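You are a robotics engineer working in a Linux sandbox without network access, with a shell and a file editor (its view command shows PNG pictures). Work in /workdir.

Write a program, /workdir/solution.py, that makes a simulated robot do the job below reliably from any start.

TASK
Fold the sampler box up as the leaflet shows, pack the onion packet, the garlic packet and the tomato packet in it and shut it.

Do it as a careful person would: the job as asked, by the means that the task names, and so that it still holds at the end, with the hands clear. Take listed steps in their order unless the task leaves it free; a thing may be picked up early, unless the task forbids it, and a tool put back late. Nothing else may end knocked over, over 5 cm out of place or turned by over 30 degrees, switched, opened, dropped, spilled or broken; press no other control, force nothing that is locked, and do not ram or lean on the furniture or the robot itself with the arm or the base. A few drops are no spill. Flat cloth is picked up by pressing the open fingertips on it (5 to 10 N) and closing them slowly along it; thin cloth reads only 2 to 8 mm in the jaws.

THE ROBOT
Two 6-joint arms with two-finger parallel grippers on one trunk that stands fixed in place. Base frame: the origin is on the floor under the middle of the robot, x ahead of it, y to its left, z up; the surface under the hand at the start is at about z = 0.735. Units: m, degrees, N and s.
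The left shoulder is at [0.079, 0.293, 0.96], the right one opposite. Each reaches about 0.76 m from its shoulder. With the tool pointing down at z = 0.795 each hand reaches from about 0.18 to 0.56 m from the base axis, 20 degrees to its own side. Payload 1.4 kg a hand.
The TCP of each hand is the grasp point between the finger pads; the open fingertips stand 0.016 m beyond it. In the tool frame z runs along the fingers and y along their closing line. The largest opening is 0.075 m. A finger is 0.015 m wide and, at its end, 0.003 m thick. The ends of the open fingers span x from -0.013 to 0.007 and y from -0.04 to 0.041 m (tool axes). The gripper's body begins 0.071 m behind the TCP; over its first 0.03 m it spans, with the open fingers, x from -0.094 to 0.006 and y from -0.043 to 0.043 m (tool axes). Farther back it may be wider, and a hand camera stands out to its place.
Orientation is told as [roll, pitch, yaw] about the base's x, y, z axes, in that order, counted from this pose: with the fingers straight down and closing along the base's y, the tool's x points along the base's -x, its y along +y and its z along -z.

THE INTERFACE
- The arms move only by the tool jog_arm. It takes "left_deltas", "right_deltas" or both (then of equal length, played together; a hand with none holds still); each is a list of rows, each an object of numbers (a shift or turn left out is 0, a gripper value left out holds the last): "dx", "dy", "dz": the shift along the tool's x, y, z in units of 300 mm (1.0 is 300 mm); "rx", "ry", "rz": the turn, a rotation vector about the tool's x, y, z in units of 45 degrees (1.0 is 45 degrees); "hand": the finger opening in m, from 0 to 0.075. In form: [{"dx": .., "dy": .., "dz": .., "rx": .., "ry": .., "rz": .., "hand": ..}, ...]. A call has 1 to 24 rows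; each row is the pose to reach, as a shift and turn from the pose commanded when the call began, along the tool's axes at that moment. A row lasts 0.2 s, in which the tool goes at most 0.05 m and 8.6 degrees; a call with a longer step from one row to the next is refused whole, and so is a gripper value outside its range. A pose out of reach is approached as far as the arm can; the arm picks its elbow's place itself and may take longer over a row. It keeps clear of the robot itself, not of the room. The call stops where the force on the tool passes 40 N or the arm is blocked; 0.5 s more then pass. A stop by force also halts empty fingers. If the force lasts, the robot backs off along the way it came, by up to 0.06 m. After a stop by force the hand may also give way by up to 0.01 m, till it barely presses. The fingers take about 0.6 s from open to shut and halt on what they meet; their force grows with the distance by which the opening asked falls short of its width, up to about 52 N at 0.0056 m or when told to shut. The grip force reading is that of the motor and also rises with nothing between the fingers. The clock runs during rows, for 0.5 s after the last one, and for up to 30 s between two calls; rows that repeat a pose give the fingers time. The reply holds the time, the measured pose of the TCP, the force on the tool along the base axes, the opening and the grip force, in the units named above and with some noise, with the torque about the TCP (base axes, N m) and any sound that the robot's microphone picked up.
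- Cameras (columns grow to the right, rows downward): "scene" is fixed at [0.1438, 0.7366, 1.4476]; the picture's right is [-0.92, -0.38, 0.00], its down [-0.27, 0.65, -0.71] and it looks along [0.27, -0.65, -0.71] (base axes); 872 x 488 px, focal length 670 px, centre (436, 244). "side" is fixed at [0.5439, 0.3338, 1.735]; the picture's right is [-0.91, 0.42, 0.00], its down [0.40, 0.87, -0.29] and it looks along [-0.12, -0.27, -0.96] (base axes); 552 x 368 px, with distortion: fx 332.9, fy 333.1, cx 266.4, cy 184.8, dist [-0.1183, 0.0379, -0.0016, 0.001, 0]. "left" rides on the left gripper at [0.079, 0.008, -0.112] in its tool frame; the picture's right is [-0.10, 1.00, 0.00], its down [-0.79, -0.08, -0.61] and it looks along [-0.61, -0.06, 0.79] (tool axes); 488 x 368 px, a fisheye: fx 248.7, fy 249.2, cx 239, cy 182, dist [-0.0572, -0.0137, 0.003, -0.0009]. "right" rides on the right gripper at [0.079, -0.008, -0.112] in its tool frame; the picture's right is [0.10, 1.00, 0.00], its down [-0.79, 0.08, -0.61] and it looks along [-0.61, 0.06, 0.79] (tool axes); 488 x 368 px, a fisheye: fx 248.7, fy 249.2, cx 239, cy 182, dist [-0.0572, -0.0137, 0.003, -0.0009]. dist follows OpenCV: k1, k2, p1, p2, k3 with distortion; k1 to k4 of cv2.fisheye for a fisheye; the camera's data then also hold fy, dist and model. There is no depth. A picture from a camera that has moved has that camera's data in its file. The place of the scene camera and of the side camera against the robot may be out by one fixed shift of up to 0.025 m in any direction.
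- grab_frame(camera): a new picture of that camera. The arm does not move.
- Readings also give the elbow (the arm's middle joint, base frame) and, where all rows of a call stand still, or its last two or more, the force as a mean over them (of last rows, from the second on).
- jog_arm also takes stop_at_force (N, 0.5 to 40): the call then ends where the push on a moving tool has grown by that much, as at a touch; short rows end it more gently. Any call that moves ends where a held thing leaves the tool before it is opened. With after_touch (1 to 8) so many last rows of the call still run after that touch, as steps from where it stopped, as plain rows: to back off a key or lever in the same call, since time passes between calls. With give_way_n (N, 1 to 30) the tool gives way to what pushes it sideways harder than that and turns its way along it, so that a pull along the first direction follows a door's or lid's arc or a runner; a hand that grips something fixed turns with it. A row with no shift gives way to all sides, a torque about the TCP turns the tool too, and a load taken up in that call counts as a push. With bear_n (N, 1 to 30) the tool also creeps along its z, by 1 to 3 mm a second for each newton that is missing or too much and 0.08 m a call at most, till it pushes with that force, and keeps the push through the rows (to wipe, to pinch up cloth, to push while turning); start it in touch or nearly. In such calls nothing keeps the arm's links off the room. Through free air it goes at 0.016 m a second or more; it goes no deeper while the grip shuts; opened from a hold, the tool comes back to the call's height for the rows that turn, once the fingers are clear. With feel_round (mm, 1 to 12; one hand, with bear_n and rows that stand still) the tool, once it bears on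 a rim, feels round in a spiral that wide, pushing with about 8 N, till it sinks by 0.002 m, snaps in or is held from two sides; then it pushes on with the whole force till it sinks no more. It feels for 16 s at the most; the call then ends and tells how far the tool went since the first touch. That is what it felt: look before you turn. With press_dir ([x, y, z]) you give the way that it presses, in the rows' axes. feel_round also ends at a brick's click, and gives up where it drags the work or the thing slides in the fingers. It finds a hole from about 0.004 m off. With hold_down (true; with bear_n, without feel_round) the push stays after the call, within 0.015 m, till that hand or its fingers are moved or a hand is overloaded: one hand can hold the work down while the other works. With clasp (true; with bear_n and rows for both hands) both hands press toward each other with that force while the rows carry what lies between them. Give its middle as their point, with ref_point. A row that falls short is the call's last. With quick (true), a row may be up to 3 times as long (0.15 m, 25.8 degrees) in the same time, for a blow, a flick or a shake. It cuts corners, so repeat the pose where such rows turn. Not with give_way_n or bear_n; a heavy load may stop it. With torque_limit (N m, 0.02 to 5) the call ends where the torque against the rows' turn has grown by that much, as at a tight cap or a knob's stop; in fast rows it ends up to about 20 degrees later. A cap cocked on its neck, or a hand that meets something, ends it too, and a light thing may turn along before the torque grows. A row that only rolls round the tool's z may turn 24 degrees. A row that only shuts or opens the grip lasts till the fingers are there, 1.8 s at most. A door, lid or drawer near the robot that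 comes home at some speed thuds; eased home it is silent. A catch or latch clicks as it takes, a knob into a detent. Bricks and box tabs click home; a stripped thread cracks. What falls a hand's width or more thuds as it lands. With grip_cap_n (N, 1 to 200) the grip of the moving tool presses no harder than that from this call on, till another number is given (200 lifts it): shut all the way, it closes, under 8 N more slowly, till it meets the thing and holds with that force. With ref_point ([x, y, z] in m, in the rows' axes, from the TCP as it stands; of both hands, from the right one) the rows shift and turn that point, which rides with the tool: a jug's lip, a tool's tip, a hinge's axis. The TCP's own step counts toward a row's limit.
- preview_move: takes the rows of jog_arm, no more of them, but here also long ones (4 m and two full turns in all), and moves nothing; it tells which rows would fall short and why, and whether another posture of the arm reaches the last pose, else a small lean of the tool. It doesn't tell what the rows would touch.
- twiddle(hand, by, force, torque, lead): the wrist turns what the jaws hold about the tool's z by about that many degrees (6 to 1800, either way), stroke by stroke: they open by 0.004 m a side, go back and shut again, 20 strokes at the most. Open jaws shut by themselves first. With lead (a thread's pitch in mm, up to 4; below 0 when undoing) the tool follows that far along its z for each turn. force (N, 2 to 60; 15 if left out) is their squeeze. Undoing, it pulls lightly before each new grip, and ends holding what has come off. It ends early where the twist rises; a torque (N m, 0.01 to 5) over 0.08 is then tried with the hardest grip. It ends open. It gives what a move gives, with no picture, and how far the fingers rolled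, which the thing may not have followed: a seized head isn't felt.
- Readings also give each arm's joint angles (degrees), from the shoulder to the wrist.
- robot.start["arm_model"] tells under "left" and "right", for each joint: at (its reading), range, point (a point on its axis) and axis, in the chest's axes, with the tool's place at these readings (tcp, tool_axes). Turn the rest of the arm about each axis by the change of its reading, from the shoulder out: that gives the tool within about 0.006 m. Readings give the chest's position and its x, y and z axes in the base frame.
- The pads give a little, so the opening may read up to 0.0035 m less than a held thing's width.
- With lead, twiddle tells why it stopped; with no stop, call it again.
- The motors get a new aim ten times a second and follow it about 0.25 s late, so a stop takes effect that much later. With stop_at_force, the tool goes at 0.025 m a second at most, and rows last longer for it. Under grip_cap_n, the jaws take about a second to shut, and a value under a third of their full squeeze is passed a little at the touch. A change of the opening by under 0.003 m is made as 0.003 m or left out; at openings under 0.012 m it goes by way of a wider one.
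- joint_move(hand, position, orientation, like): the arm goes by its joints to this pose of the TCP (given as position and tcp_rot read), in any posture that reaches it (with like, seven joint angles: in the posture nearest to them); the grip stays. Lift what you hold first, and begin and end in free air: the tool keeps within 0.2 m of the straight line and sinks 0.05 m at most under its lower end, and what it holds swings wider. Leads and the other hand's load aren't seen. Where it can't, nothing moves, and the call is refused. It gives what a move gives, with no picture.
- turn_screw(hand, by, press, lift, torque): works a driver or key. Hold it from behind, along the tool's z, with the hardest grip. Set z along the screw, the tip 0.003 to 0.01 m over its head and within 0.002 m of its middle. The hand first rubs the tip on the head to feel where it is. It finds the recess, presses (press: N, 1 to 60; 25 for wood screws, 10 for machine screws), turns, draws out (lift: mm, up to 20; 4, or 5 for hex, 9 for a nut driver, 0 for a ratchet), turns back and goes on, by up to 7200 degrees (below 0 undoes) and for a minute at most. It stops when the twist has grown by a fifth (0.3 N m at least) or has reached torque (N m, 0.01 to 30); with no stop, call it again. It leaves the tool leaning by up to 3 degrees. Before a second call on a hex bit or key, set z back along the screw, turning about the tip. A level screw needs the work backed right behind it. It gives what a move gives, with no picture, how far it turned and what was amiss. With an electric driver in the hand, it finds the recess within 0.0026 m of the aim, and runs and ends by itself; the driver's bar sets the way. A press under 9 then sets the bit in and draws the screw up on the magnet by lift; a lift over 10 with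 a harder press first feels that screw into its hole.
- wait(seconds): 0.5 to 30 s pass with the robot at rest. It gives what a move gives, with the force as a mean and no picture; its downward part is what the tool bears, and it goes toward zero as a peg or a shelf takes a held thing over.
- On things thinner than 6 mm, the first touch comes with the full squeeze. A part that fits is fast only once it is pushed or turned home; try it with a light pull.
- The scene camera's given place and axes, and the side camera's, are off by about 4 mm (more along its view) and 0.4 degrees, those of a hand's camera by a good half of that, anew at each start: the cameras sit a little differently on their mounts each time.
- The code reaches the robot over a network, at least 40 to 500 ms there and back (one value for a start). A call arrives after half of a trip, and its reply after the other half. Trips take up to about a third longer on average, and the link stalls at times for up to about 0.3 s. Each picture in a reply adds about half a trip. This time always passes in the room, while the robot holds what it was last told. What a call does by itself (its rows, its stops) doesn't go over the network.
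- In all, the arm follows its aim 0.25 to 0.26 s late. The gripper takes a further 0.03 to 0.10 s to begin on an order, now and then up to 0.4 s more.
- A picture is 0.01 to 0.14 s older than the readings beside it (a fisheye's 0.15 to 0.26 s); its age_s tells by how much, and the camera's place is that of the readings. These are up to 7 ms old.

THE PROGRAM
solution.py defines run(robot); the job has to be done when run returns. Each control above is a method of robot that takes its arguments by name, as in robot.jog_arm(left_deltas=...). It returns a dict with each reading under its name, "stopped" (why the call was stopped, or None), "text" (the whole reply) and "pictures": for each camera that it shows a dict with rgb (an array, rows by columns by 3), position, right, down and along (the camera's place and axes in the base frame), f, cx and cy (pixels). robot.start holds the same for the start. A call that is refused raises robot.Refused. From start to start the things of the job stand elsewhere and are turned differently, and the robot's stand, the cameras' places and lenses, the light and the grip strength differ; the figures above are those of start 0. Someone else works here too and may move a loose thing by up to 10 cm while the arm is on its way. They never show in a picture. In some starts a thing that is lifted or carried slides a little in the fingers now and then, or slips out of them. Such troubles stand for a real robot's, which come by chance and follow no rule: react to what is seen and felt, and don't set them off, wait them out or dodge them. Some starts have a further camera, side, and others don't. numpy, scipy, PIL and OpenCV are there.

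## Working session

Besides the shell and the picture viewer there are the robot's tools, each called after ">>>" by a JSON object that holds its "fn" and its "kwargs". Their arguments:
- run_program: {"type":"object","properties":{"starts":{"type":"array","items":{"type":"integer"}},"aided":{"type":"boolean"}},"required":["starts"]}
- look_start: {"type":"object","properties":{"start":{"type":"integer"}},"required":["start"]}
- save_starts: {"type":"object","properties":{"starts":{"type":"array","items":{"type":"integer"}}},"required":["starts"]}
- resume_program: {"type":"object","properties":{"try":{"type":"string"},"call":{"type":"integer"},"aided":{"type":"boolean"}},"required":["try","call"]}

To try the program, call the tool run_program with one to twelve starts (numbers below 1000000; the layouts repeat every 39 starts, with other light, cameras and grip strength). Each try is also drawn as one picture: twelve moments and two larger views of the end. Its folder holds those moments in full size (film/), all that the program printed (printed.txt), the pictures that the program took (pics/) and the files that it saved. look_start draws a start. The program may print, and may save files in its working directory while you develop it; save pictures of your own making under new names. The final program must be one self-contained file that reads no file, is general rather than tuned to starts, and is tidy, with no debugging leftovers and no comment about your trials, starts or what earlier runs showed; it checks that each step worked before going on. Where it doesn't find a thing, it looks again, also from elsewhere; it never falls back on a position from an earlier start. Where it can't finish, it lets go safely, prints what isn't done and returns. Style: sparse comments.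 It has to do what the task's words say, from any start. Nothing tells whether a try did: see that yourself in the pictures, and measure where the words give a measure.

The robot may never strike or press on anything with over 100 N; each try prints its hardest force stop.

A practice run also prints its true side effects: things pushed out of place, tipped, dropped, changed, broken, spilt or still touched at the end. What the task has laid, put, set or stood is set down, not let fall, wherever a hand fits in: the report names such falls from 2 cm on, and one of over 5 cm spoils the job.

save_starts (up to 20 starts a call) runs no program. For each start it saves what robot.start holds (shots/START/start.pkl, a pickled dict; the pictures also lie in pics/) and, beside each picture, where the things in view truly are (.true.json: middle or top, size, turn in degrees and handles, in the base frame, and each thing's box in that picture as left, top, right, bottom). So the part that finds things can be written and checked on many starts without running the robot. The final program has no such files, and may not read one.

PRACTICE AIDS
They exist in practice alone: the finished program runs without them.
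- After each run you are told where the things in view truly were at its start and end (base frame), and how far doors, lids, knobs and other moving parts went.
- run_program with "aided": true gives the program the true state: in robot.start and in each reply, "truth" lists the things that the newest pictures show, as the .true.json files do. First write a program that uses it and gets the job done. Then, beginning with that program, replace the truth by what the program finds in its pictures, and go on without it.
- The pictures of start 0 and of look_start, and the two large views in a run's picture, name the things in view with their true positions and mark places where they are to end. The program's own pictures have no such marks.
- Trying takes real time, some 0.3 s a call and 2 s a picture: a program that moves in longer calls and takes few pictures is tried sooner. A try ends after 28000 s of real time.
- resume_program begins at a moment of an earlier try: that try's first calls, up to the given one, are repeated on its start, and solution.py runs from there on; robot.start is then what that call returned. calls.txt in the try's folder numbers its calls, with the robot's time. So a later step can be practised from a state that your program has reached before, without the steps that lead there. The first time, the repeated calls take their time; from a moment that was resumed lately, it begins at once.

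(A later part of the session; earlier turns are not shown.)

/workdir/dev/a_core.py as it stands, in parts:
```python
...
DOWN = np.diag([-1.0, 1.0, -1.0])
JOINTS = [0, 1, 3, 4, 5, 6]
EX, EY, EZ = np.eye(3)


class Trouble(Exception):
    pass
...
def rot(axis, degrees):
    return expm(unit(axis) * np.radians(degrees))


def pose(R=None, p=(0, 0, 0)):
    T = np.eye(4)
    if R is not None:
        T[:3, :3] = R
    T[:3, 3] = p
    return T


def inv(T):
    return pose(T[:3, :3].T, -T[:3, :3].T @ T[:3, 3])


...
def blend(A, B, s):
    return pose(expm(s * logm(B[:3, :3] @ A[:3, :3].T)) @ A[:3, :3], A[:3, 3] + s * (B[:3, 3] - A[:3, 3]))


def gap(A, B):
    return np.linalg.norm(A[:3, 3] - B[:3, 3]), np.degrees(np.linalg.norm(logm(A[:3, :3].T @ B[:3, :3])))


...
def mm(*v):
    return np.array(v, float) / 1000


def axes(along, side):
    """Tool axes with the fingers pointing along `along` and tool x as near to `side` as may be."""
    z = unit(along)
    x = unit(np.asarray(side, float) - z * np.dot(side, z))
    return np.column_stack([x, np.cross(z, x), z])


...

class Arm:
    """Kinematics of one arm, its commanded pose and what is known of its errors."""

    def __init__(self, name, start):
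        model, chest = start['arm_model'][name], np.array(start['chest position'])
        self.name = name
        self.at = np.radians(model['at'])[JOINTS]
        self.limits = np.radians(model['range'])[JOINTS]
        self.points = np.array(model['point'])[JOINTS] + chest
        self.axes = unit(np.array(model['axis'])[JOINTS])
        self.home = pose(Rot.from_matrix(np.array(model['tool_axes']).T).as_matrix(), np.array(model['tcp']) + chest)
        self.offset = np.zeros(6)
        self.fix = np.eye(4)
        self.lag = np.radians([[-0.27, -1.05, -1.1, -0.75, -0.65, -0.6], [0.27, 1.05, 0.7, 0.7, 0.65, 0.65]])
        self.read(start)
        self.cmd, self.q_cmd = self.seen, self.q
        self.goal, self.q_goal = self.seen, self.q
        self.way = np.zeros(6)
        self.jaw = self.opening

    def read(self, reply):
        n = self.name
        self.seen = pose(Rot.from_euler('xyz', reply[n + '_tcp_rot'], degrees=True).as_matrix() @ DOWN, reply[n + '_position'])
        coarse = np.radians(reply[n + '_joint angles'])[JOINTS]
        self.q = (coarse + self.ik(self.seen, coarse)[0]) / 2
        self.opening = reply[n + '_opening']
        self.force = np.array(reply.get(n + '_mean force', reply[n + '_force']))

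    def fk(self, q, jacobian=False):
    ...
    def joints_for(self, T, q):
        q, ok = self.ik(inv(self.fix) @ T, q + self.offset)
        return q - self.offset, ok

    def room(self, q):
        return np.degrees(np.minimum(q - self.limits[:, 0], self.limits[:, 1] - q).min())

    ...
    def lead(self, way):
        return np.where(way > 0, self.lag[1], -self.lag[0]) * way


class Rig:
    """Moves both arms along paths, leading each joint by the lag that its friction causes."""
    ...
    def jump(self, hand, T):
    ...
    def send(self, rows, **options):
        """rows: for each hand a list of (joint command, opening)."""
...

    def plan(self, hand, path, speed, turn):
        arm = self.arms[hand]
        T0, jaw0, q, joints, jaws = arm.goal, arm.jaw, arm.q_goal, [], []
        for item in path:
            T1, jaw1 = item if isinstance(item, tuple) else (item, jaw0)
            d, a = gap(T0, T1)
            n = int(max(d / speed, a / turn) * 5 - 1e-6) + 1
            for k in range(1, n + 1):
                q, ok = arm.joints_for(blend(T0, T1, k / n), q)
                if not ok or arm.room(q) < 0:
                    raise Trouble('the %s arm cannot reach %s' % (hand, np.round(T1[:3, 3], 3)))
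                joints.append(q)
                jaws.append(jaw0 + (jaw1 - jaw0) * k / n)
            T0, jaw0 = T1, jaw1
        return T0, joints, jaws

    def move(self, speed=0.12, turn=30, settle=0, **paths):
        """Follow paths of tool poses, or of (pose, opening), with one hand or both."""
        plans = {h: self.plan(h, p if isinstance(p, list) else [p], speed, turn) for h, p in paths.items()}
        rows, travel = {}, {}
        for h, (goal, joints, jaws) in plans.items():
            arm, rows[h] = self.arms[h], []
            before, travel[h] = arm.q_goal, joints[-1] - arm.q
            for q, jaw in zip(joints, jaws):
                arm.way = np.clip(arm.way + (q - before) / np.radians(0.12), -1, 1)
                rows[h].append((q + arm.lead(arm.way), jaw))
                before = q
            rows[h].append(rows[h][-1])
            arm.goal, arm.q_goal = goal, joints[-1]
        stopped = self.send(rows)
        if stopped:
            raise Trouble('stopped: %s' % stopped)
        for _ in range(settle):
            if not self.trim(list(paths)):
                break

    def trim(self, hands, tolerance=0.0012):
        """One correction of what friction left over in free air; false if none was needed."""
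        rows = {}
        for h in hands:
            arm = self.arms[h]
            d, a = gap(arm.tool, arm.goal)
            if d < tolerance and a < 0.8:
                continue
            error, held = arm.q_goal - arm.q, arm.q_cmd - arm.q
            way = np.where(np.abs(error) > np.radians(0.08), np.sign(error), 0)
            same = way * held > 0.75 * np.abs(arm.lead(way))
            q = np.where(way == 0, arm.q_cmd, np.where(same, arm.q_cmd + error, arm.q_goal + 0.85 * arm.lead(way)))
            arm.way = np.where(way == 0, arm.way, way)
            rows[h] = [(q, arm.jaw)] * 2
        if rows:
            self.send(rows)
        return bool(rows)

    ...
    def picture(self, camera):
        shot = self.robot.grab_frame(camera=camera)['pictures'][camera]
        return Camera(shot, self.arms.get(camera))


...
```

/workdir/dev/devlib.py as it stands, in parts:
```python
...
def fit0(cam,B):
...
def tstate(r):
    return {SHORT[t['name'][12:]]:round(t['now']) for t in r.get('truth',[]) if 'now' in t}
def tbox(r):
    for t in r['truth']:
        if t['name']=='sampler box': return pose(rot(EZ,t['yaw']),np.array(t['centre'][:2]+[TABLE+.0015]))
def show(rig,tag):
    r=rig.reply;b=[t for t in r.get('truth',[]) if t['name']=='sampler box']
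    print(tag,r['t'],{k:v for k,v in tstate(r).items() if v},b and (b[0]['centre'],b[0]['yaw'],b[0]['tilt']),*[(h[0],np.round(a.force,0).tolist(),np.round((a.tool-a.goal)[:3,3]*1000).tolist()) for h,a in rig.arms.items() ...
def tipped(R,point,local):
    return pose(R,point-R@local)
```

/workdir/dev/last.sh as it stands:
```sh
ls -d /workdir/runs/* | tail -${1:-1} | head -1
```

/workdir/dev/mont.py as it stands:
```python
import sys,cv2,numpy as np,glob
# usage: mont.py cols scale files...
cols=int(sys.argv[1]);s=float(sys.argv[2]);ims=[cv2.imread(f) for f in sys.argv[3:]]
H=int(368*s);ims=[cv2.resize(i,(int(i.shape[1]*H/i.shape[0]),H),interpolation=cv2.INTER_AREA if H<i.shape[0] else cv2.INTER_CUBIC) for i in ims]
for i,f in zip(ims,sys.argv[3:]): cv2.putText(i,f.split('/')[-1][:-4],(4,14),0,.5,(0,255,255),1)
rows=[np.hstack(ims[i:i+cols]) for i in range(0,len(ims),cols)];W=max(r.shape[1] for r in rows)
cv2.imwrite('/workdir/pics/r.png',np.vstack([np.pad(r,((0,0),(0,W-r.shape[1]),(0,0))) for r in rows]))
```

View /workdir/pics/r.png

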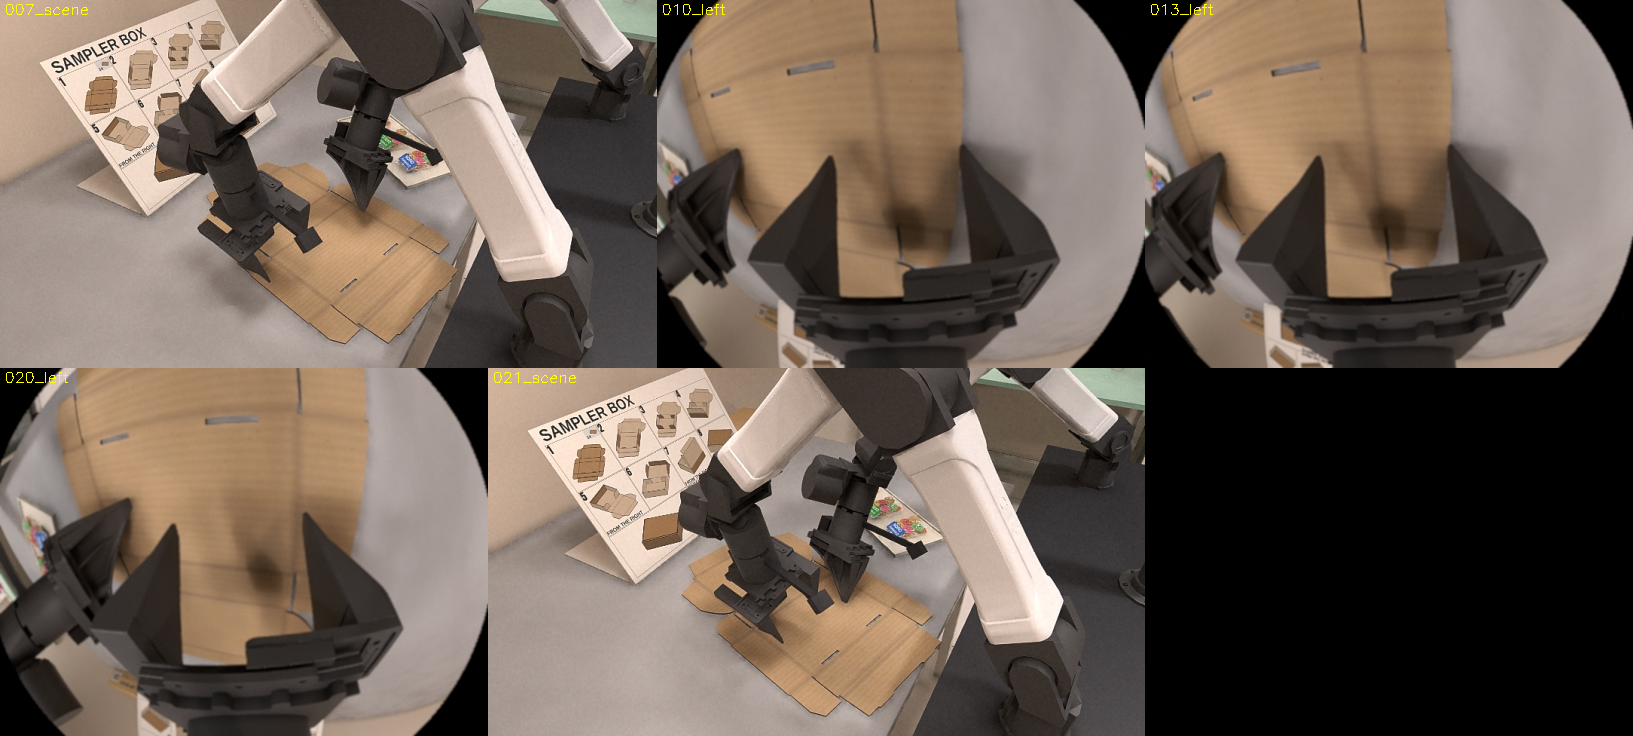

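```bash
cd /workdir/dev; python3 - <<'E'
s=open('a_core.py').read()
s=s.replace('''EX, EY, EZ = np.eye(3)
''','''EX, EY, EZ = np.eye(3)
STIFFNESS = np.array([80.0, 80, 80, 10, 10, 10])
TIP = np.array([0, 0, 0.016])
''')
s=s.replace('''class Arm:
''','''class Way:
    """A point of a path: tool pose, opening, and the force that the tool is to exert at `at` (tool axes)."""

    def __init__(self, T, jaw=None, force=(0, 0, 0), at=TIP):
        self.T, self.jaw = T, jaw
        self.wrench = np.r_[force, np.cross(T[:3, :3] @ at, force)]


class Arm:
''')
s=s.replace('''        self.way = np.zeros(6)
''','''        self.way, self.wrench = np.zeros(6), np.zeros(6)
''')
a=s.index('    def plan(');b=s.index('    def trim(')
s=s[:a]+'''    def plan(self, hand, path, speed, turn):
        arm = self.arms[hand]
        T0, jaw0, w0, q, steps = arm.goal, arm.jaw, arm.wrench, arm.q_goal, []
        for item in path:
            item = item if isinstance(item, Way) else Way(item)
            T1, jaw1, w1 = item.T, jaw0 if item.jaw is None else item.jaw, item.wrench
            d, a = gap(T0, T1)
            n = int(max(d / speed, a / turn, np.linalg.norm((w1 - w0)[:3]) / 20) * 5 - 1e-6) + 1
            for s in np.arange(1, n + 1) / n:
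                q, ok = arm.joints_for(blend(T0, T1, s), q)
                if not ok or arm.room(q) < 0:
                    raise Trouble('the %s arm cannot reach %s' % (hand, np.round(T1[:3, 3], 3)))
                steps.append((q, jaw0 + (jaw1 - jaw0) * s, w0 + (w1 - w0) * s))
            T0, jaw0, w0 = T1, jaw1, w1
        return T0, steps

    def move(self, speed=0.12, turn=30, settle=0, **paths):
        """Follow paths of tool poses or Ways, with one hand or both."""
        plans = {h: self.plan(h, p if isinstance(p, list) else [p], speed, turn) for h, p in paths.items()}
        rows = {}
        for h, (goal, steps) in plans.items():
            arm, rows[h] = self.arms[h], []
            for q, jaw, wrench in steps:
                arm.way = np.clip(arm.way + (q - arm.q_goal) / np.radians(0.12), -1, 1)
                load = arm.fk(q, True)[1].T @ wrench / STIFFNESS if wrench.any() else 0
                rows[h].append((q + arm.lead(arm.way) + load, jaw))
                arm.q_goal, arm.wrench = q, wrench
            rows[h].append(rows[h][-1])
            arm.goal = goal
        stopped = self.send(rows)
        if stopped:
            raise Trouble('stopped: %s' % stopped)
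        for _ in range(settle):
            if not self.trim(list(paths)):
                break

'''+s[b:]
open('a_core.py','w').write(s)
s=open('devlib.py').read()
s+='''
LOG=[]
_take=Rig.take
def take(self,reply):
    r=_take(self,reply)
    LOG.append(dict(r={k:v for k,v in reply.items() if k not in('pictures','text')},arms={h:dict(q=a.q,qc=a.q_cmd,qg=a.q_goal,way=a.way,w=a.wrench,tool=a.tool,goal=a.goal) for h,a in self.arms.items()}))
    return r
Rig.take=take
import builtins
LOGF=open('log.txt','w')
def print(*a):
    builtins.print(*a,file=LOGF,flush=True)
def run(robot):
    import traceback
    np.set_printoptions(precision=1,suppress=True,linewidth=200)
    try: main(robot)
    except Exception: print(traceback.format_exc()[-1200:])
    finally: pickle.dump((dict(robot.start,pictures=None),LOG),open('log.pkl','wb'))
'''
open('devlib.py','w').write(s)
E
cat > mk.sh <<'E'
#!/bin/bash
cd /workdir/dev; cat [a-g]_*.py devlib.py $1 > ../solution.py; python3 -m py_compile ../solution.py && rm -rf ../__pycache__
E
cat > x2.py <<'E'
def main(robot):
    rig=Rig(robot)
    L,R=rig.arms['left'],rig.arms['right'];B=tbox(robot.start);Rb=B[:3,:3]
    rig.jump('left',pose(DOWN,[.33,.25,.92]));rig.jump('right',pose(DOWN,[.3,-.1,.92]))
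    tl=axes(rot(EY,-8)@-EZ,-EY);tr=axes(rot(EY,20)@-EZ,-EY)
    tipL=mm(0,37.5,16)
    rig.move(left=B@tipped(tl,mm(-155,0,50),tipL),right=Way(B@tipped(tr,mm(50,0,50),TIP),0))
    for h,a in rig.arms.items():
        S,n=fit0(rig.picture(h),B);a.fix=B@inv(S);a.goal=a.fix@a.goal
    rig.picture('scene')
    H=B@tipped(tr,mm(50,0,1),TIP)
    rig.move(right=H,speed=.05);show(rig,'touch')
    for f in (5,10,18):
        rig.move(right=Way(H,force=-f*EZ));show(rig,f'hold{f}')
    def arc(a,r,f=0,up=0):
        c,s=np.cos(np.radians(a)),np.sin(np.radians(a))
        return Way(B@tipped(tl,mm(-96.5-r*c,0,r*s-1.5),tipL),force=Rb@[f*c,0,-f*s+up],at=tipL)
    for N in (3,5,8):
        rig.move(left=[B@tipped(tl,mm(-153,0,30),tipL),B@tipped(tl,mm(-153,0,-3),tipL)],speed=.05);show(rig,'down')
        rig.move(left=[arc(0,47,0,-1),arc(0,47,N,-1)],speed=.03);show(rig,f'in {N}')
        rig.move(left=[arc(3,47,N,1),arc(10,47,N,1),arc(20,46,N,1)],speed=.02);show(rig,20)
        if tstate(rig.reply)['LS']>5: break
    else: return
    rig.move(left=arc(35,42,1),speed=.03);show(rig,35)
    rig.picture('left')
    def arc(a,r,f=1):
        c,s=np.cos(np.radians(a)),np.sin(np.radians(a))
        return Way(B@tipped(tl,mm(-96.5-r*c,0,r*s),tipL),force=Rb@[f*s,0,f*c],at=tipL)
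    for a in (70,90,110,130,150):
        rig.move(left=[arc(b,35) for b in range(40,a+1,10)],speed=.05);show(rig,a)
        rig.move(left=[arc(b,35,0) for b in range(a,29,-10)],speed=.05);show(rig,'back')
    rig.take(robot.wait(seconds=20));show(rig,'later')
    rig.picture('left');rig.picture('scene');rig.picture('right')
E
./mk.sh x2.py
```

```text
(no output)
```

>>> {"fn": "run_program", "kwargs": {"starts": [4], "aided": true}}

```text
start 4: the program ran to its end; ended at 73 s after 32 calls; force stops 0; side effects: sampler is still touched; picture: runs/008_start4/film.png
truly, at the start (base frame, m): sampler box middle [0.376, 0.166, 0.736], turned -103.0 degrees; onion packet middle [0.359, -0.12, 0.751], turned -35.0 degrees; sampler box inside top [0.378, 0.166, 0.738], turned -103.0 degrees; garlic packet middle [0.433, -0.167, 0.751], turned -32.0 degrees; tomato packet middle [0.508, -0.213, 0.751], turned -29.0 degrees; sampler box right front ear middle [0.257, 0.07, 0.736], turned to -0.0 degrees (shut 90.0, open 0.0); sampler box right side middle [0.349, 0.049, 0.736], turned to 0.0 degrees (shut 90.0, open 0.0); sampler box front wall middle [0.286, 0.187, 0.736], turned to -0.0 degrees (shut 90.0, open 0.0); packet tray middle [0.433, -0.167, 0.74], turned -122.0 degrees; sampler box wall top middle [0.259, 0.193, 0.736], turned to -0.0 degrees (shut 90.0, open 0.0); sampler box inner wall middle [0.234, 0.199, 0.736], turned to -0.0 degrees (shut 90.0, open 0.0); sampler box right back ear middle [0.439, 0.029, 0.736], turned to 0.0 degrees (shut 90.0, open 0.0); sampler box back wall middle [0.467, 0.146, 0.736], turned to -0.0 degrees (shut 90.0, open 0.0); sampler box left front ear middle [0.31, 0.304, 0.736], turned to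 -0.0 degrees (shut 90.0, open 0.0); sampler box left side middle [0.403, 0.284, 0.736], turned to 0.0 degrees (shut 90.0, open 0.0); sampler box left back ear middle [0.493, 0.263, 0.736], turned to 0.0 degrees (shut 90.0, open 0.0)
truly, at the end (base frame, m): sampler box middle [0.376, 0.167, 0.736], turned -103.0 degrees; onion packet middle [0.359, -0.12, 0.751], turned -35.0 degrees; sampler box inside top [0.378, 0.166, 0.738], turned -103.0 degrees; garlic packet middle [0.433, -0.167, 0.751], turned -32.0 degrees; tomato packet middle [0.508, -0.213, 0.751], turned -29.0 degrees; sampler box left side middle [0.403, 0.284, 0.738], turned to 2.8 degrees (shut 90.0, open 0.0); sampler box right side middle [0.349, 0.049, 0.737], turned to 0.1 degrees (shut 90.0, open 0.0); sampler box back wall middle [0.467, 0.146, 0.736], turned to 0.1 degrees (shut 90.0, open 0.0); sampler box left back ear middle [0.493, 0.263, 0.738], turned to 0.0 degrees (shut 90.0, open 0.0); sampler box left front ear middle [0.31, 0.305, 0.738], turned to -0.0 degrees (shut 90.0, open 0.0); sampler box front wall middle [0.286, 0.187, 0.736], turned to 0.0 degrees (shut 90.0, open 0.0); sampler box right back ear middle [0.439, 0.029, 0.737], turned to 0.1 degrees (shut 90.0, open 0.0); sampler box right front ear middle [0.257, 0.071, 0.737], turned to 0.0 degrees (shut 90.0, open 0.0); sampler box wall top middle [0.259, 0.193, 0.737], turned to -0.0 degrees (shut 90.0, open 0.0); sampler box inner wall middle [0.234, 0.199, 0.737], turned to -0.0 degrees (shut 90.0, open 0.0); sampler box lid middle [0.552, 0.127, 0.737], turned to -0.1 degrees (shut 90.0, open 0.0)
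truly, parts that move: sampler box right front ear turns from 90 (shut) to 0 (open) degrees: -0 at the start, -0 to -0 on the way, 0 at the end; sampler box right side turns from 90 (shut) to 0 (open) degrees: 0 at the start, 0 to 0.1 on the way, 0.1 at the end; sampler box front wall turns from 90 (shut) to 0 (open) degrees: -0 at the start, -0 to -0 on the way, 0 at the end; sampler box wall top turns from 90 (shut) to 0 (open) degrees: -0 at the start, -0 to -0 on the way, -0 at the end; sampler box inner wall turns from 90 (shut) to 0 (open) degrees: -0 at the start, -0 to -0 on the way, -0 at the end; sampler box right back ear turns from 90 (shut) to 0 (open) degrees: 0 at the start, 0 to 0.1 on the way, 0.1 at the end; sampler box back wall turns from 90 (shut) to 0 (open) degrees: -0 at the start, -0 to 0.1 on the way, 0.1 at the end; sampler box left front ear turns from 90 (shut) to 0 (open) degrees: -0 at the start, -0 to -0 on the way, -0 at the end
```

```bash
cd /workdir/dev; cat $(./last.sh)/log.txt | tr -d "'"
```

```text
touch 7.8 {} ([0.376, 0.166, 0.736], -103.0, 0) (l, [-4.0, 0.0, -0.0], [2.0, 1.0, -1.0]) (r, [-2.0, -2.0, 2.0], [0.0, -0.0, 2.0])
hold5 9.1 {} ([0.376, 0.166, 0.736], -103.0, 0) (l, [-5.0, -0.0, 0.0], [2.0, 1.0, -1.0]) (r, [-2.0, -3.0, 6.0], [0.0, -0.0, -0.0])
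hold10 10.4 {} ([0.376, 0.166, 0.736], -103.0, 0) (l, [-6.0, -1.0, 1.0], [2.0, 1.0, -1.0]) (r, [-1.0, -3.0, 13.0], [-0.0, -1.0, -2.0])
hold18 11.7 {} ([0.376, 0.166, 0.736], -103.0, 0) (l, [-5.0, -1.0, 0.0], [2.0, 1.0, -0.0]) (r, [-3.0, -4.0, 22.0], [-2.0, -2.0, -4.0])
down 13.9 {} ([0.376, 0.166, 0.736], -103.0, 0) (l, [0.0, -1.0, 2.0], [0.0, -1.0, -0.0]) (r, [-2.0, -4.0, 21.0], [-2.0, -2.0, -4.0])
in 3 15.3 {} ([0.376, 0.166, 0.736], -103.0, 0) (l, [7.0, 4.0, -0.0], [0.0, -3.0, -2.0]) (r, [-2.0, -5.0, 21.0], [-2.0, -2.0, -3.0])
20 17.4 {LS: 1} ([0.376, 0.166, 0.736], -103.0, 0) (l, [-1.0, -0.0, -4.0], [-6.0, -12.0, -2.0]) (r, [-3.0, -5.0, 21.0], [-2.0, -2.0, -4.0])
down 19.7 {LS: 1} ([0.376, 0.166, 0.736], -103.0, 0) (l, [1.0, -1.0, 3.0], [1.0, -3.0, 1.0]) (r, [-2.0, -4.0, 21.0], [-2.0, -2.0, -4.0])
in 5 21.4 {LS: 1} ([0.376, 0.166, 0.736], -103.0, 0) (l, [6.0, 4.0, -1.0], [-0.0, -3.0, -2.0]) (r, [-2.0, -3.0, 21.0], [-2.0, -2.0, -4.0])
20 23.4 {LS: 12} ([0.376, 0.166, 0.736], -103.0, 0) (l, [1.0, 5.0, -6.0], [1.0, -1.0, -8.0]) (r, [-2.0, -4.0, 21.0], [-2.0, -3.0, -4.0])
35 25.1 {LS: 3} ([0.376, 0.166, 0.736], -103.0, 0) (l, [4.0, 1.0, -2.0], [-2.0, -4.0, -1.0]) (r, [-3.0, -4.0, 20.0], [-2.0, -2.0, -4.0])
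70 27.0 {LS: 3} ([0.376, 0.166, 0.736], -103.0, 0) (l, [7.0, 0.0, -2.0], [-3.0, -4.0, -2.0]) (r, [-3.0, -3.0, 21.0], [-2.0, -2.0, -4.0])
back 28.9 {LS: 3} ([0.376, 0.166, 0.736], -103.0, 0) (l, [-4.0, 0.0, 2.0], [-2.0, -1.0, -1.0]) (r, [-2.0, -3.0, 20.0], [-2.0, -2.0, -4.0])
90 30.9 {LS: 3} ([0.376, 0.166, 0.736], -103.0, 0) (l, [6.0, 0.0, -2.0], [-2.0, -4.0, -3.0]) (r, [-2.0, -3.0, 21.0], [-2.0, -2.0, -4.0])
back 33.2 {LS: 3} ([0.376, 0.166, 0.736], -103.0, 0) (l, [-2.0, -1.0, 3.0], [4.0, -1.0, 2.0]) (r, [-2.0, -3.0, 21.0], [-2.0, -2.0, -4.0])
110 35.7 {LS: 3} ([0.376, 0.166, 0.736], -103.0, 0) (l, [3.0, 0.0, -1.0], [-4.0, -2.0, -3.0]) (r, [-2.0, -3.0, 21.0], [-2.0, -2.0, -4.0])
back 38.4 {LS: 3} ([0.376, 0.166, 0.736], -103.0, 0) (l, [-3.0, -1.0, 2.0], [5.0, -0.0, 2.0]) (r, [-1.0, -3.0, 20.0], [-2.0, -2.0, -4.0])
130 41.3 {LS: 3} ([0.376, 0.167, 0.736], -103.0, 0) (l, [0.0, 1.0, 2.0], [-1.0, -3.0, -1.0]) (r, [-2.0, -3.0, 21.0], [-2.0, -2.0, -4.0])
back 44.4 {LS: 3} ([0.376, 0.167, 0.736], -103.0, 0) (l, [-4.0, 0.0, 2.0], [2.0, -0.0, 1.0]) (r, [-2.0, -3.0, 21.0], [-2.0, -2.0, -4.0])
150 47.6 {LS: 3} ([0.376, 0.167, 0.736], -103.0, 0) (l, [1.0, 2.0, 4.0], [-0.0, -2.0, -1.0]) (r, [-2.0, -2.0, 21.0], [-2.0, -2.0, -4.0])
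back 51.1 {LS: 3} ([0.376, 0.167, 0.736], -103.0, 0) (l, [-5.0, -0.0, 2.0], [0.0, -1.0, -1.0]) (r, [-2.0, -3.0, 21.0], [-2.0, -2.0, -4.0])
later 71.8 {LS: 3} ([0.376, 0.167, 0.736], -103.0, 0) (l, [-4.0, -1.0, 2.0], [2.0, 0.0, -1.0]) (r, [-1.0, -2.0, 21.0], [-2.0, -2.0, -4.0])
```

```bash
cd /workdir/dev; python3 - <<'E'
s=open('devlib.py').read()
s=s.replace("""    print(tag,r['t'],{k:v for k,v in tstate(r).items() if v},b and (b[0]['centre'],b[0]['yaw'],b[0]['tilt']),*[(h[0],np.round(a.force,0).tolist(),np.round((a.tool-a.goal)[:3,3]*1000).tolist()) for h,a in rig.arms.items()])""",
"""    I=lambda v:','.join(str(int(round(x))) for x in v)
    print(tag,' '.join(f'{k}{v}' for k,v in sorted(tstate(r).items()) if v),'|',b and I(list(np.array(b[0]['centre'])*1000)+[b[0]['yaw'],b[0]['tilt']]),*['%s F%s e%s'%(h[0].upper(),I(a.force),I((a.tool-a.goal)[:3,3]*1000)) for h,a in rig.arms.items()])""")
open('devlib.py','w').write(s)
s=open('x2.py').read()
a=s.index('    for N in (3');
s=s[:a]+'''    N=6
    rig.move(left=[B@tipped(tl,mm(-153,0,30),tipL),B@tipped(tl,mm(-153,0,-3),tipL)],speed=.05)
    rig.move(left=[arc(0,47,0,-1),arc(0,47,N,-1)],speed=.03);show(rig,f'in {N}')
    for a in (10,20,30,40,50):
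        rig.move(left=[arc(a,47,N,2)],speed=.02);show(rig,a)
    rig.move(left=[arc(50,47,0),arc(50,65,0),arc(10,60,0)],speed=.05);show(rig,'off')
    rig.picture('left')
    tl=axes(rot(EY,-30)@-EZ,-EY)
    def arc(a,r,f=2.5):
        c,s=np.cos(np.radians(a)),np.sin(np.radians(a))
        return Way(B@tipped(tl,mm(-96.5-r*c,0,r*s),tipL),force=Rb@[f*s,0,f*c],at=tipL)
    rig.move(left=[arc(2,60,0),arc(2,36,0),arc(20,35)],speed=.05);show(rig,'under')
    for a in (50,70,90,110,130,150):
        rig.move(left=[arc(b,35) for b in range(30,a+1,10)],speed=.05);show(rig,a)
        rig.move(left=[arc(b,35,0) for b in range(a,9,-10)],speed=.05);show(rig,'back')
        if a==110: rig.picture('left');rig.picture('scene')
    rig.take(robot.wait(seconds=20));show(rig,'later')
    rig.picture('left');rig.picture('scene');rig.picture('right')
'''
s=s.replace('for f in (5,10,18):','for f in (15,):')
open('x2.py','w').write(s)
E
./mk.sh x2.py
```

```text
(no output)
```

>>> {"fn": "run_program", "kwargs": {"starts": [4], "aided": true}}

```text
start 4: the program ran to its end; ended at 81 s after 36 calls; force stops 0; side effects: sampler is still touched; picture: runs/009_start4/film.png
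truly, at the start (base frame, m): sampler box middle [0.376, 0.166, 0.736], turned -103.0 degrees; onion packet middle [0.359, -0.12, 0.751], turned -35.0 degrees; sampler box inside top [0.378, 0.166, 0.738], turned -103.0 degrees; garlic packet middle [0.433, -0.167, 0.751], turned -32.0 degrees; tomato packet middle [0.508, -0.213, 0.751], turned -29.0 degrees; sampler box right front ear middle [0.257, 0.07, 0.736], turned to -0.0 degrees (shut 90.0, open 0.0); sampler box right side middle [0.349, 0.049, 0.736], turned to 0.0 degrees (shut 90.0, open 0.0); sampler box front wall middle [0.286, 0.187, 0.736], turned to -0.0 degrees (shut 90.0, open 0.0); packet tray middle [0.433, -0.167, 0.74], turned -122.0 degrees; sampler box wall top middle [0.259, 0.193, 0.736], turned to -0.0 degrees (shut 90.0, open 0.0); sampler box inner wall middle [0.234, 0.199, 0.736], turned to -0.0 degrees (shut 90.0, open 0.0); sampler box right back ear middle [0.439, 0.029, 0.736], turned to 0.0 degrees (shut 90.0, open 0.0); sampler box back wall middle [0.467, 0.146, 0.736], turned to -0.0 degrees (shut 90.0, open 0.0); sampler box left front ear middle [0.31, 0.304, 0.736], turned to -0.0 degrees (shut 90.0, open 0.0); sampler box left side middle [0.403, 0.284, 0.736], turned to 0.0 degrees (shut 90.0, open 0.0); sampler box left back ear middle [0.493, 0.263, 0.736], turned to 0.0 degrees (shut 90.0, open 0.0)
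truly, at the end (base frame, m): sampler box middle [0.376, 0.167, 0.736], turned -103.0 degrees; onion packet middle [0.359, -0.12, 0.751], turned -35.0 degrees; sampler box inside top [0.378, 0.166, 0.738], turned -103.0 degrees; garlic packet middle [0.433, -0.167, 0.751], turned -32.0 degrees; tomato packet middle [0.508, -0.213, 0.751], turned -29.0 degrees; sampler box left side middle [0.403, 0.284, 0.737], turned to 0.2 degrees (shut 90.0, open 0.0); sampler box right side middle [0.349, 0.049, 0.737], turned to 0.1 degrees (shut 90.0, open 0.0); sampler box left back ear middle [0.493, 0.263, 0.737], turned to 0.0 degrees (shut 90.0, open 0.0); sampler box left front ear middle [0.31, 0.305, 0.737], turned to -0.0 degrees (shut 90.0, open 0.0); sampler box back wall middle [0.467, 0.146, 0.736], turned to 0.1 degrees (shut 90.0, open 0.0); sampler box front wall middle [0.286, 0.187, 0.737], turned to 0.0 degrees (shut 90.0, open 0.0); sampler box right back ear middle [0.439, 0.029, 0.737], turned to 0.1 degrees (shut 90.0, open 0.0); sampler box right front ear middle [0.257, 0.071, 0.737], turned to 0.0 degrees (shut 90.0, open 0.0); sampler box wall top middle [0.259, 0.193, 0.737], turned to -0.0 degrees (shut 90.0, open 0.0); sampler box inner wall middle [0.234, 0.199, 0.737], turned to -0.0 degrees (shut 90.0, open 0.0); sampler box lid middle [0.552, 0.127, 0.737], turned to -0.0 degrees (shut 90.0, open 0.0)
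truly, parts that move: sampler box right front ear turns from 90 (shut) to 0 (open) degrees: -0 at the start, -0 to -0 on the way, 0 at the end; sampler box right side turns from 90 (shut) to 0 (open) degrees: 0 at the start, 0 to 0.1 on the way, 0.1 at the end; sampler box front wall turns from 90 (shut) to 0 (open) degrees: -0 at the start, -0 to -0 on the way, 0 at the end; sampler box wall top turns from 90 (shut) to 0 (open) degrees: -0 at the start, -0 to -0 on the way, -0 at the end; sampler box inner wall turns from 90 (shut) to 0 (open) degrees: -0 at the start, -0 to -0 on the way, -0 at the end; sampler box right back ear turns from 90 (shut) to 0 (open) degrees: 0 at the start, 0 to 0.1 on the way, 0.1 at the end; sampler box back wall turns from 90 (shut) to 0 (open) degrees: -0 at the start, -0 to 0.1 on the way, 0.1 at the end; sampler box left front ear turns from 90 (shut) to 0 (open) degrees: -0 at the start, -0 to -0 on the way, -0 at the end
```

```bash
cd /workdir/dev; cat $(./last.sh)/log.txt; python3 mont.py 3 1.0 $(ls $(./last.sh)/pics/*.png | tail -6)
```

```text
touch  | 376,166,736,-103,0 L F-5,0,0 e1,0,-1 R F0,-1,2 e1,1,2
hold15  | 376,166,736,-103,0 L F-6,0,1 e1,0,-1 R F-2,-3,17 e-1,-1,-3
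in 6  | 376,166,736,-103,0 L F5,5,-2 e0,-4,-1 R F-2,-3,18 e-1,-2,-3
10 LS7 | 376,166,736,-103,0 L F1,4,-6 e0,-3,-3 R F-1,-2,18 e-1,-2,-3
20  | 376,166,736,-103,0 L F0,1,-2 e-9,-26,1 R F-1,-3,18 e-1,-2,-3
30  | 376,166,736,-103,0 L F0,0,-4 e-8,-23,-1 R F0,-2,17 e-1,-2,-3
40  | 376,166,736,-103,0 L F1,1,-4 e-6,-23,-1 R F-2,-2,18 e-1,-2,-3
50  | 376,166,736,-103,0 L F0,2,-4 e-6,-20,-4 R F-1,-2,17 e-1,-2,-3
off  | 376,166,736,-103,0 L F0,-1,2 e0,-1,1 R F-1,-2,16 e-2,-2,-3
under  | 376,166,736,-103,0 L F5,2,-2 e-4,-5,4 R F-1,-2,17 e-2,-1,-3
50  | 376,166,736,-103,0 L F5,2,-2 e-6,-8,3 R F-2,-2,17 e-2,-1,-3
back  | 376,166,736,-103,0 L F-7,-1,2 e2,0,1 R F-1,-2,17 e-2,-1,-3
70  | 376,166,736,-103,0 L F7,2,-2 e-5,-10,2 R F-1,-2,17 e-1,-2,-3
back  | 376,166,736,-103,0 L F-5,-2,2 e3,1,1 R F-1,-1,18 e-1,-1,-3
90  | 376,166,736,-103,0 L F7,2,-2 e-6,-9,0 R F-2,-2,17 e-1,-1,-3
back  | 376,166,736,-103,0 L F-7,-2,1 e3,0,1 R F-1,-2,17 e-1,-1,-3
110  | 376,166,736,-103,0 L F6,2,-2 e-4,-7,-2 R F-1,-2,18 e-1,-1,-3
back  | 376,166,736,-103,0 L F-6,-2,2 e2,0,1 R F-1,-3,17 e-1,-1,-3
130  | 376,166,736,-103,0 L F5,1,-1 e-5,-6,-4 R F-2,-2,16 e-1,-1,-3
back  | 376,166,736,-103,0 L F-7,-3,2 e2,0,1 R F0,-3,17 e-1,-1,-3
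150  | 376,166,736,-103,0 L F-2,1,2 e-2,-4,-3 R F-1,-2,16 e-1,-1,-3
back  | 376,166,736,-103,0 L F-6,-3,2 e1,-1,0 R F-1,-2,18 e-1,-1,-3
later  | 376,167,736,-103,0 L F-5,-2,2 e4,1,0 R F-1,-2,17 e-1,-1,-3
```

View /workdir/pics/r.png

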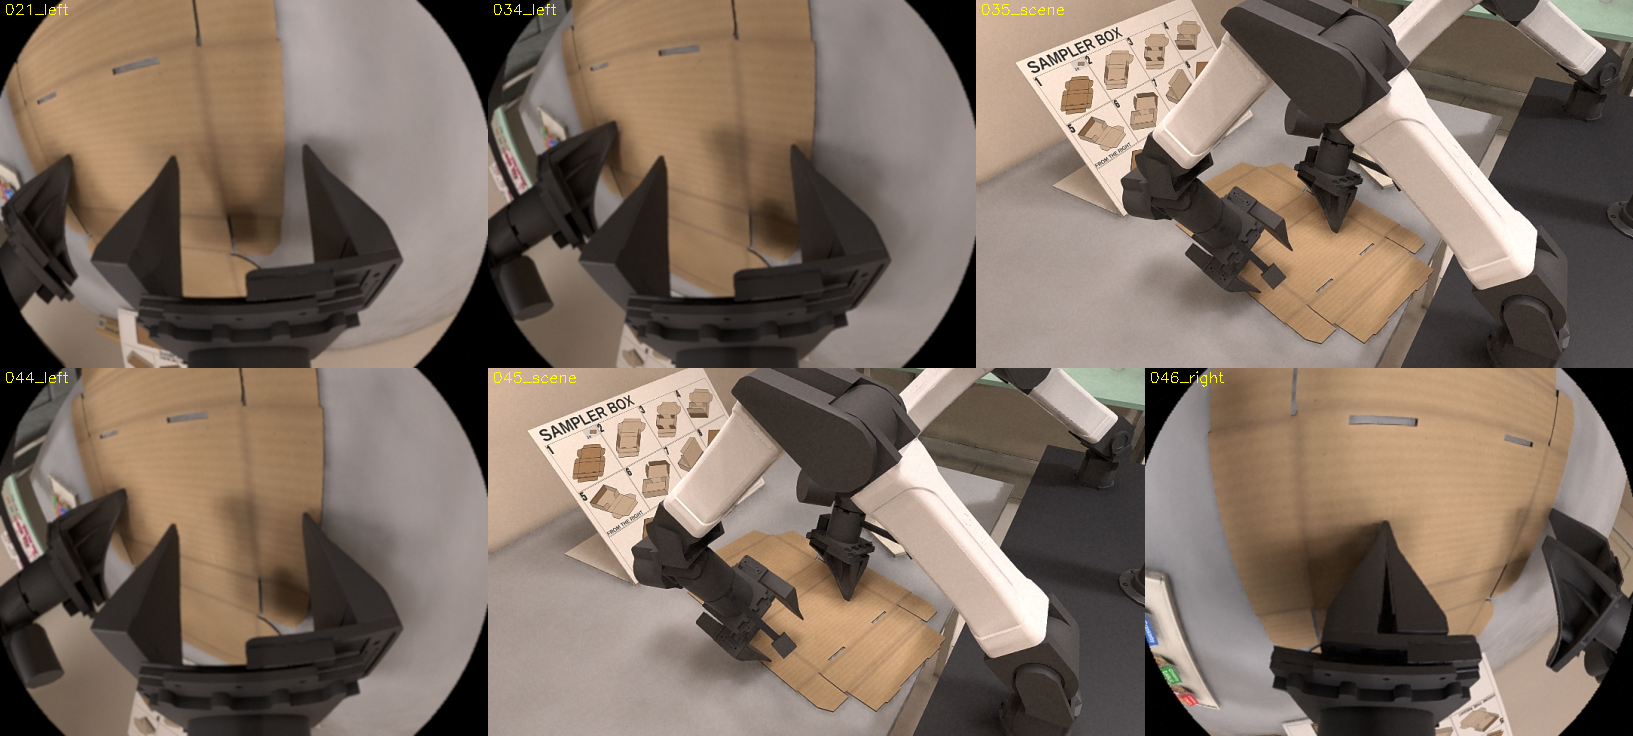

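```bash
cd /workdir/dev; python3 - <<'E'
s=open('x2.py').read()
a=s.index('    N=6');b=s.index("    rig.picture('left')\n    tl=")
s=s[:a]+'''    for N,sp in ((10,.04),(10,.1),(14,.04)):
        rig.move(left=[B@tipped(tl,mm(-153,0,30),tipL),B@tipped(tl,mm(-153,0,-3),tipL)],speed=.05)
        rig.move(left=[arc(0,47,0,-1),arc(0,47,N,-2)],speed=.03);show(rig,f'in {N}')
        rig.move(left=[arc(a,47,N,1.5) for a in (3,12,24,36)],speed=sp);show(rig,36)
        rig.move(left=[arc(36,47,0),arc(36,65,0),arc(10,60,0)],speed=.05);show(rig,'off')
        if tstate(rig.reply)['LS']>4: break
    else: return
'''+s[b:]
s=s.replace('for f in (15,):','for f in (22,):')
open('x2.py','w').write(s)
E
./mk.sh x2.py
```

```text
(no output)
```

>>> {"fn": "run_program", "kwargs": {"starts": [4], "aided": true}}

```text
start 4: the program ran to its end; ended at 77 s after 32 calls; force stops 0; side effects: sampler is still touched; picture: runs/010_start4/film.png
truly, at the start (base frame, m): sampler box middle [0.376, 0.166, 0.736], turned -103.0 degrees; onion packet middle [0.359, -0.12, 0.751], turned -35.0 degrees; sampler box inside top [0.378, 0.166, 0.738], turned -103.0 degrees; garlic packet middle [0.433, -0.167, 0.751], turned -32.0 degrees; tomato packet middle [0.508, -0.213, 0.751], turned -29.0 degrees; sampler box right front ear middle [0.257, 0.07, 0.736], turned to -0.0 degrees (shut 90.0, open 0.0); sampler box right side middle [0.349, 0.049, 0.736], turned to 0.0 degrees (shut 90.0, open 0.0); sampler box front wall middle [0.286, 0.187, 0.736], turned to -0.0 degrees (shut 90.0, open 0.0); packet tray middle [0.433, -0.167, 0.74], turned -122.0 degrees; sampler box wall top middle [0.259, 0.193, 0.736], turned to -0.0 degrees (shut 90.0, open 0.0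); sampler box inner wall middle [0.234, 0.199, 0.736], turned to -0.0 degrees (shut 90.0, open 0.0); sampler box right back ear middle [0.439, 0.029, 0.736], turned to 0.0 degrees (shut 90.0, open 0.0); sampler box back wall middle [0.467, 0.146, 0.736], turned to -0.0 degrees (shut 90.0, open 0.0); sampler box left front ear middle [0.31, 0.304, 0.736], turned to -0.0 degrees (shut 90.0, open 0.0); sampler box left side middle [0.403, 0.284, 0.736], turned to 0.0 degrees (shut 90.0, open 0.0); sampler box left back ear middle [0.493, 0.263, 0.736], turned to 0.0 degrees (shut 90.0, open 0.0)
truly, at the end (base frame, m): sampler box middle [0.376, 0.166, 0.736], turned -103.0 degrees; onion packet middle [0.359, -0.12, 0.751], turned -35.0 degrees; sampler box inside top [0.378, 0.166, 0.738], turned -103.0 degrees; garlic packet middle [0.433, -0.167, 0.751], turned -32.0 degrees; tomato packet middle [0.508, -0.213, 0.751], turned -29.0 degrees; sampler box left side middle [0.399, 0.268, 0.759], turned to 72.1 degrees (shut 90.0, open 0.0); sampler box right side middle [0.349, 0.049, 0.737], turned to 0.1 degrees (shut 90.0, open 0.0); sampler box left back ear middle [0.489, 0.248, 0.759], turned to -1.0 degrees (shut 90.0, open 0.0); sampler box left front ear middle [0.307, 0.289, 0.759], turned to -1.0 degrees (shut 90.0, open 0.0); sampler box back wall middle [0.467, 0.146, 0.736], turned to 0.1 degrees (shut 90.0, open 0.0); sampler box front wall middle [0.286, 0.187, 0.737], turned to 0.0 degrees (shut 90.0, open 0.0); sampler box right back ear middle [0.439, 0.029, 0.737], turned to 0.1 degrees (shut 90.0, open 0.0); sampler box right front ear middle [0.257, 0.07, 0.737], turned to 0.0 degrees (shut 90.0, open 0.0); sampler box wall top middle [0.259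, 0.193, 0.737], turned to -0.0 degrees (shut 90.0, open 0.0); sampler box inner wall middle [0.234, 0.199, 0.737], turned to -0.0 degrees (shut 90.0, open 0.0); sampler box left lid wing middle [0.579, 0.233, 0.737], turned to -0.0 degrees (shut 90.0, open 0.0)
truly, parts that move: sampler box right front ear turns from 90 (shut) to 0 (open) degrees: -0 at the start, -0 to -0 on the way, 0 at the end; sampler box right side turns from 90 (shut) to 0 (open) degrees: 0 at the start, 0 to 0.1 on the way, 0.1 at the end; sampler box front wall turns from 90 (shut) to 0 (open) degrees: -0 at the start, -0 to -0 on the way, 0 at the end; sampler box wall top turns from 90 (shut) to 0 (open) degrees: -0 at the start, -0 to -0 on the way, -0 at the end; sampler box inner wall turns from 90 (shut) to 0 (open) degrees: -0 at the start, -0 to -0 on the way, -0 at the end; sampler box right back ear turns from 90 (shut) to 0 (open) degrees: 0 at the start, 0 to 0.1 on the way, 0.1 at the end; sampler box back wall turns from 90 (shut) to 0 (open) degrees: -0 at the start, -0 to 0.1 on the way, 0.1 at the end; sampler box left front ear turns from 90 (shut) to 0 (open) degrees: -0 at the start, -2.3 to -0 on the way, -1 at the end
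```

```bash
cd /workdir/dev; cat $(./last.sh)/log.txt; python3 mont.py 3 1.0 $(ls $(./last.sh)/pics/*.png | tail -3)
```

```text
touch  | 376,166,736,-103,0 L F-6,-1,0 e2,1,0 R F-4,-5,3 e-1,-1,1
hold22  | 376,166,736,-103,0 L F-5,0,1 e1,1,0 R F-2,-3,24 e-3,-3,-5
in 10  | 376,166,736,-103,0 L F7,8,0 e-1,-4,-2 R F-3,-3,24 e-4,-4,-5
36 LS22 | 376,166,736,-103,0 L F1,10,-5 e0,1,-12 R F-2,-3,23 e-4,-4,-5
off LS5 | 376,166,736,-103,0 L F0,-1,3 e0,-2,0 R F-1,-3,23 e-4,-4,-5
under LS15 | 376,166,736,-103,0 L F5,4,-5 e0,8,-4 R F-2,-2,23 e-4,-4,-5
50 LS36 | 376,166,736,-103,0 L F6,7,-4 e0,10,-4 R F-2,-3,23 e-4,-4,-5
back LS15 | 376,166,736,-103,0 L F-6,-1,2 e0,7,-1 R F-1,-3,24 e-4,-4,-5
70 LS52 | 376,166,736,-103,0 L F7,6,-1 e1,10,-3 R F-1,-3,24 e-4,-4,-5
back LS24 | 376,166,736,-103,0 L F-6,-1,2 e1,5,0 R F0,-2,23 e-4,-4,-5
90 LS72 | 376,166,736,-103,0 L F7,6,-1 e2,7,-2 R F-2,-2,22 e-4,-4,-5
back LS35 | 376,166,736,-103,0 L F-6,-2,2 e1,3,0 R F-1,-2,24 e-4,-4,-6
110 LS101 | 376,166,736,-103,0 L F6,5,1 e0,2,0 R F-1,-2,23 e-4,-4,-6
back LS51 | 376,166,736,-103,0 L F-6,-2,2 e1,2,0 R F-1,-2,23 e-4,-4,-6
130 LS127 | 376,166,736,-103,0 L F5,3,2 e-1,0,-1 R F-1,-2,23 e-4,-4,-6
back LS65 | 376,166,736,-103,0 L F-6,-2,2 e3,0,1 R F-2,-2,23 e-5,-4,-6
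150 LB-2 LF-2 LS136 | 376,166,736,-103,0 L F2,5,7 e-2,4,4 R F-1,-2,23 e-5,-4,-6
back LB-1 LF-1 LS72 | 376,166,736,-103,0 L F-7,-2,2 e2,0,0 R F0,-1,23 e-5,-4,-6
later LB-1 LF-1 LS72 | 376,166,736,-103,0 L F-6,-2,2 e4,1,0 R F-1,-2,23 e-4,-4,-6
```

View /workdir/pics/r.png

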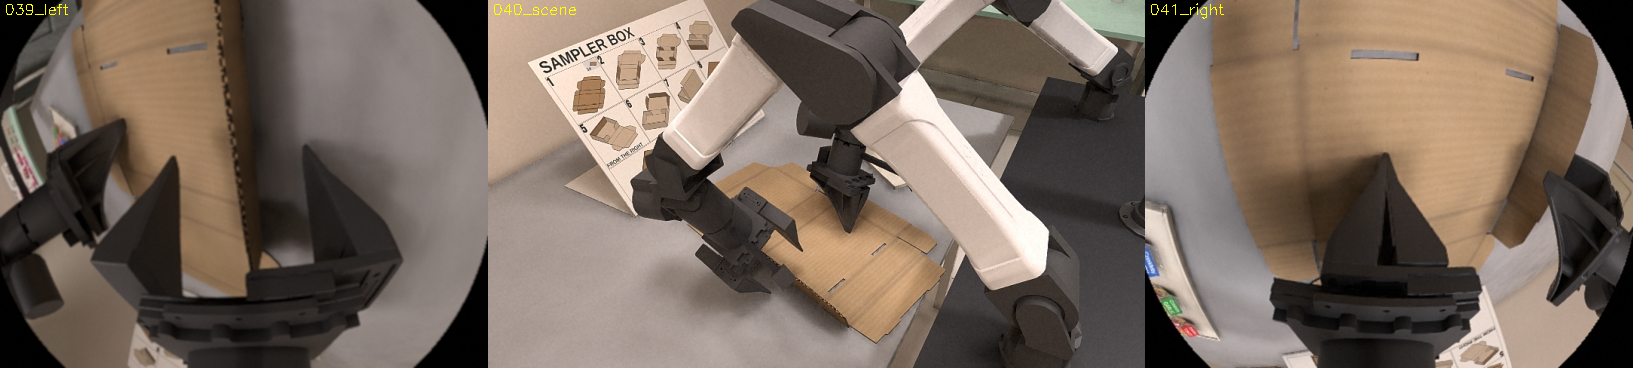

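```bash
cd /workdir/dev; python3 - <<'E'
s=open('x2.py').read()
a=s.index('    for a in (50,70,90')
s=s[:a]+'''    for a,w in ((100,0),(100,0),(100,0),(100,10),(100,30),(130,0),(130,0),(160,0),(180,0),(195,5)):
        rig.move(left=[arc(b,35,2.5 if b<150 else 5) for b in range(30,a+1,5)],speed=.08)
        if w: show(rig,a);rig.take(robot.wait(seconds=w))
        show(rig,f'{a} {w}')
        if a==195: rig.picture('left');rig.picture('scene')
        rig.move(left=[arc(b,35,0) for b in range(min(a,170),9,-10)],speed=.08);show(rig,'back')
    rig.take(robot.wait(seconds=30));show(rig,'later')
    rig.picture('right')
'''
s=s.replace("arc(a,47,N,1.5) for a in (3,12,24,36)","arc(a,47,N,3) for a in (3,12,24,36)")
open('x2.py','w').write(s)
E
./mk.sh x2.py
```

```text
(no output)
```

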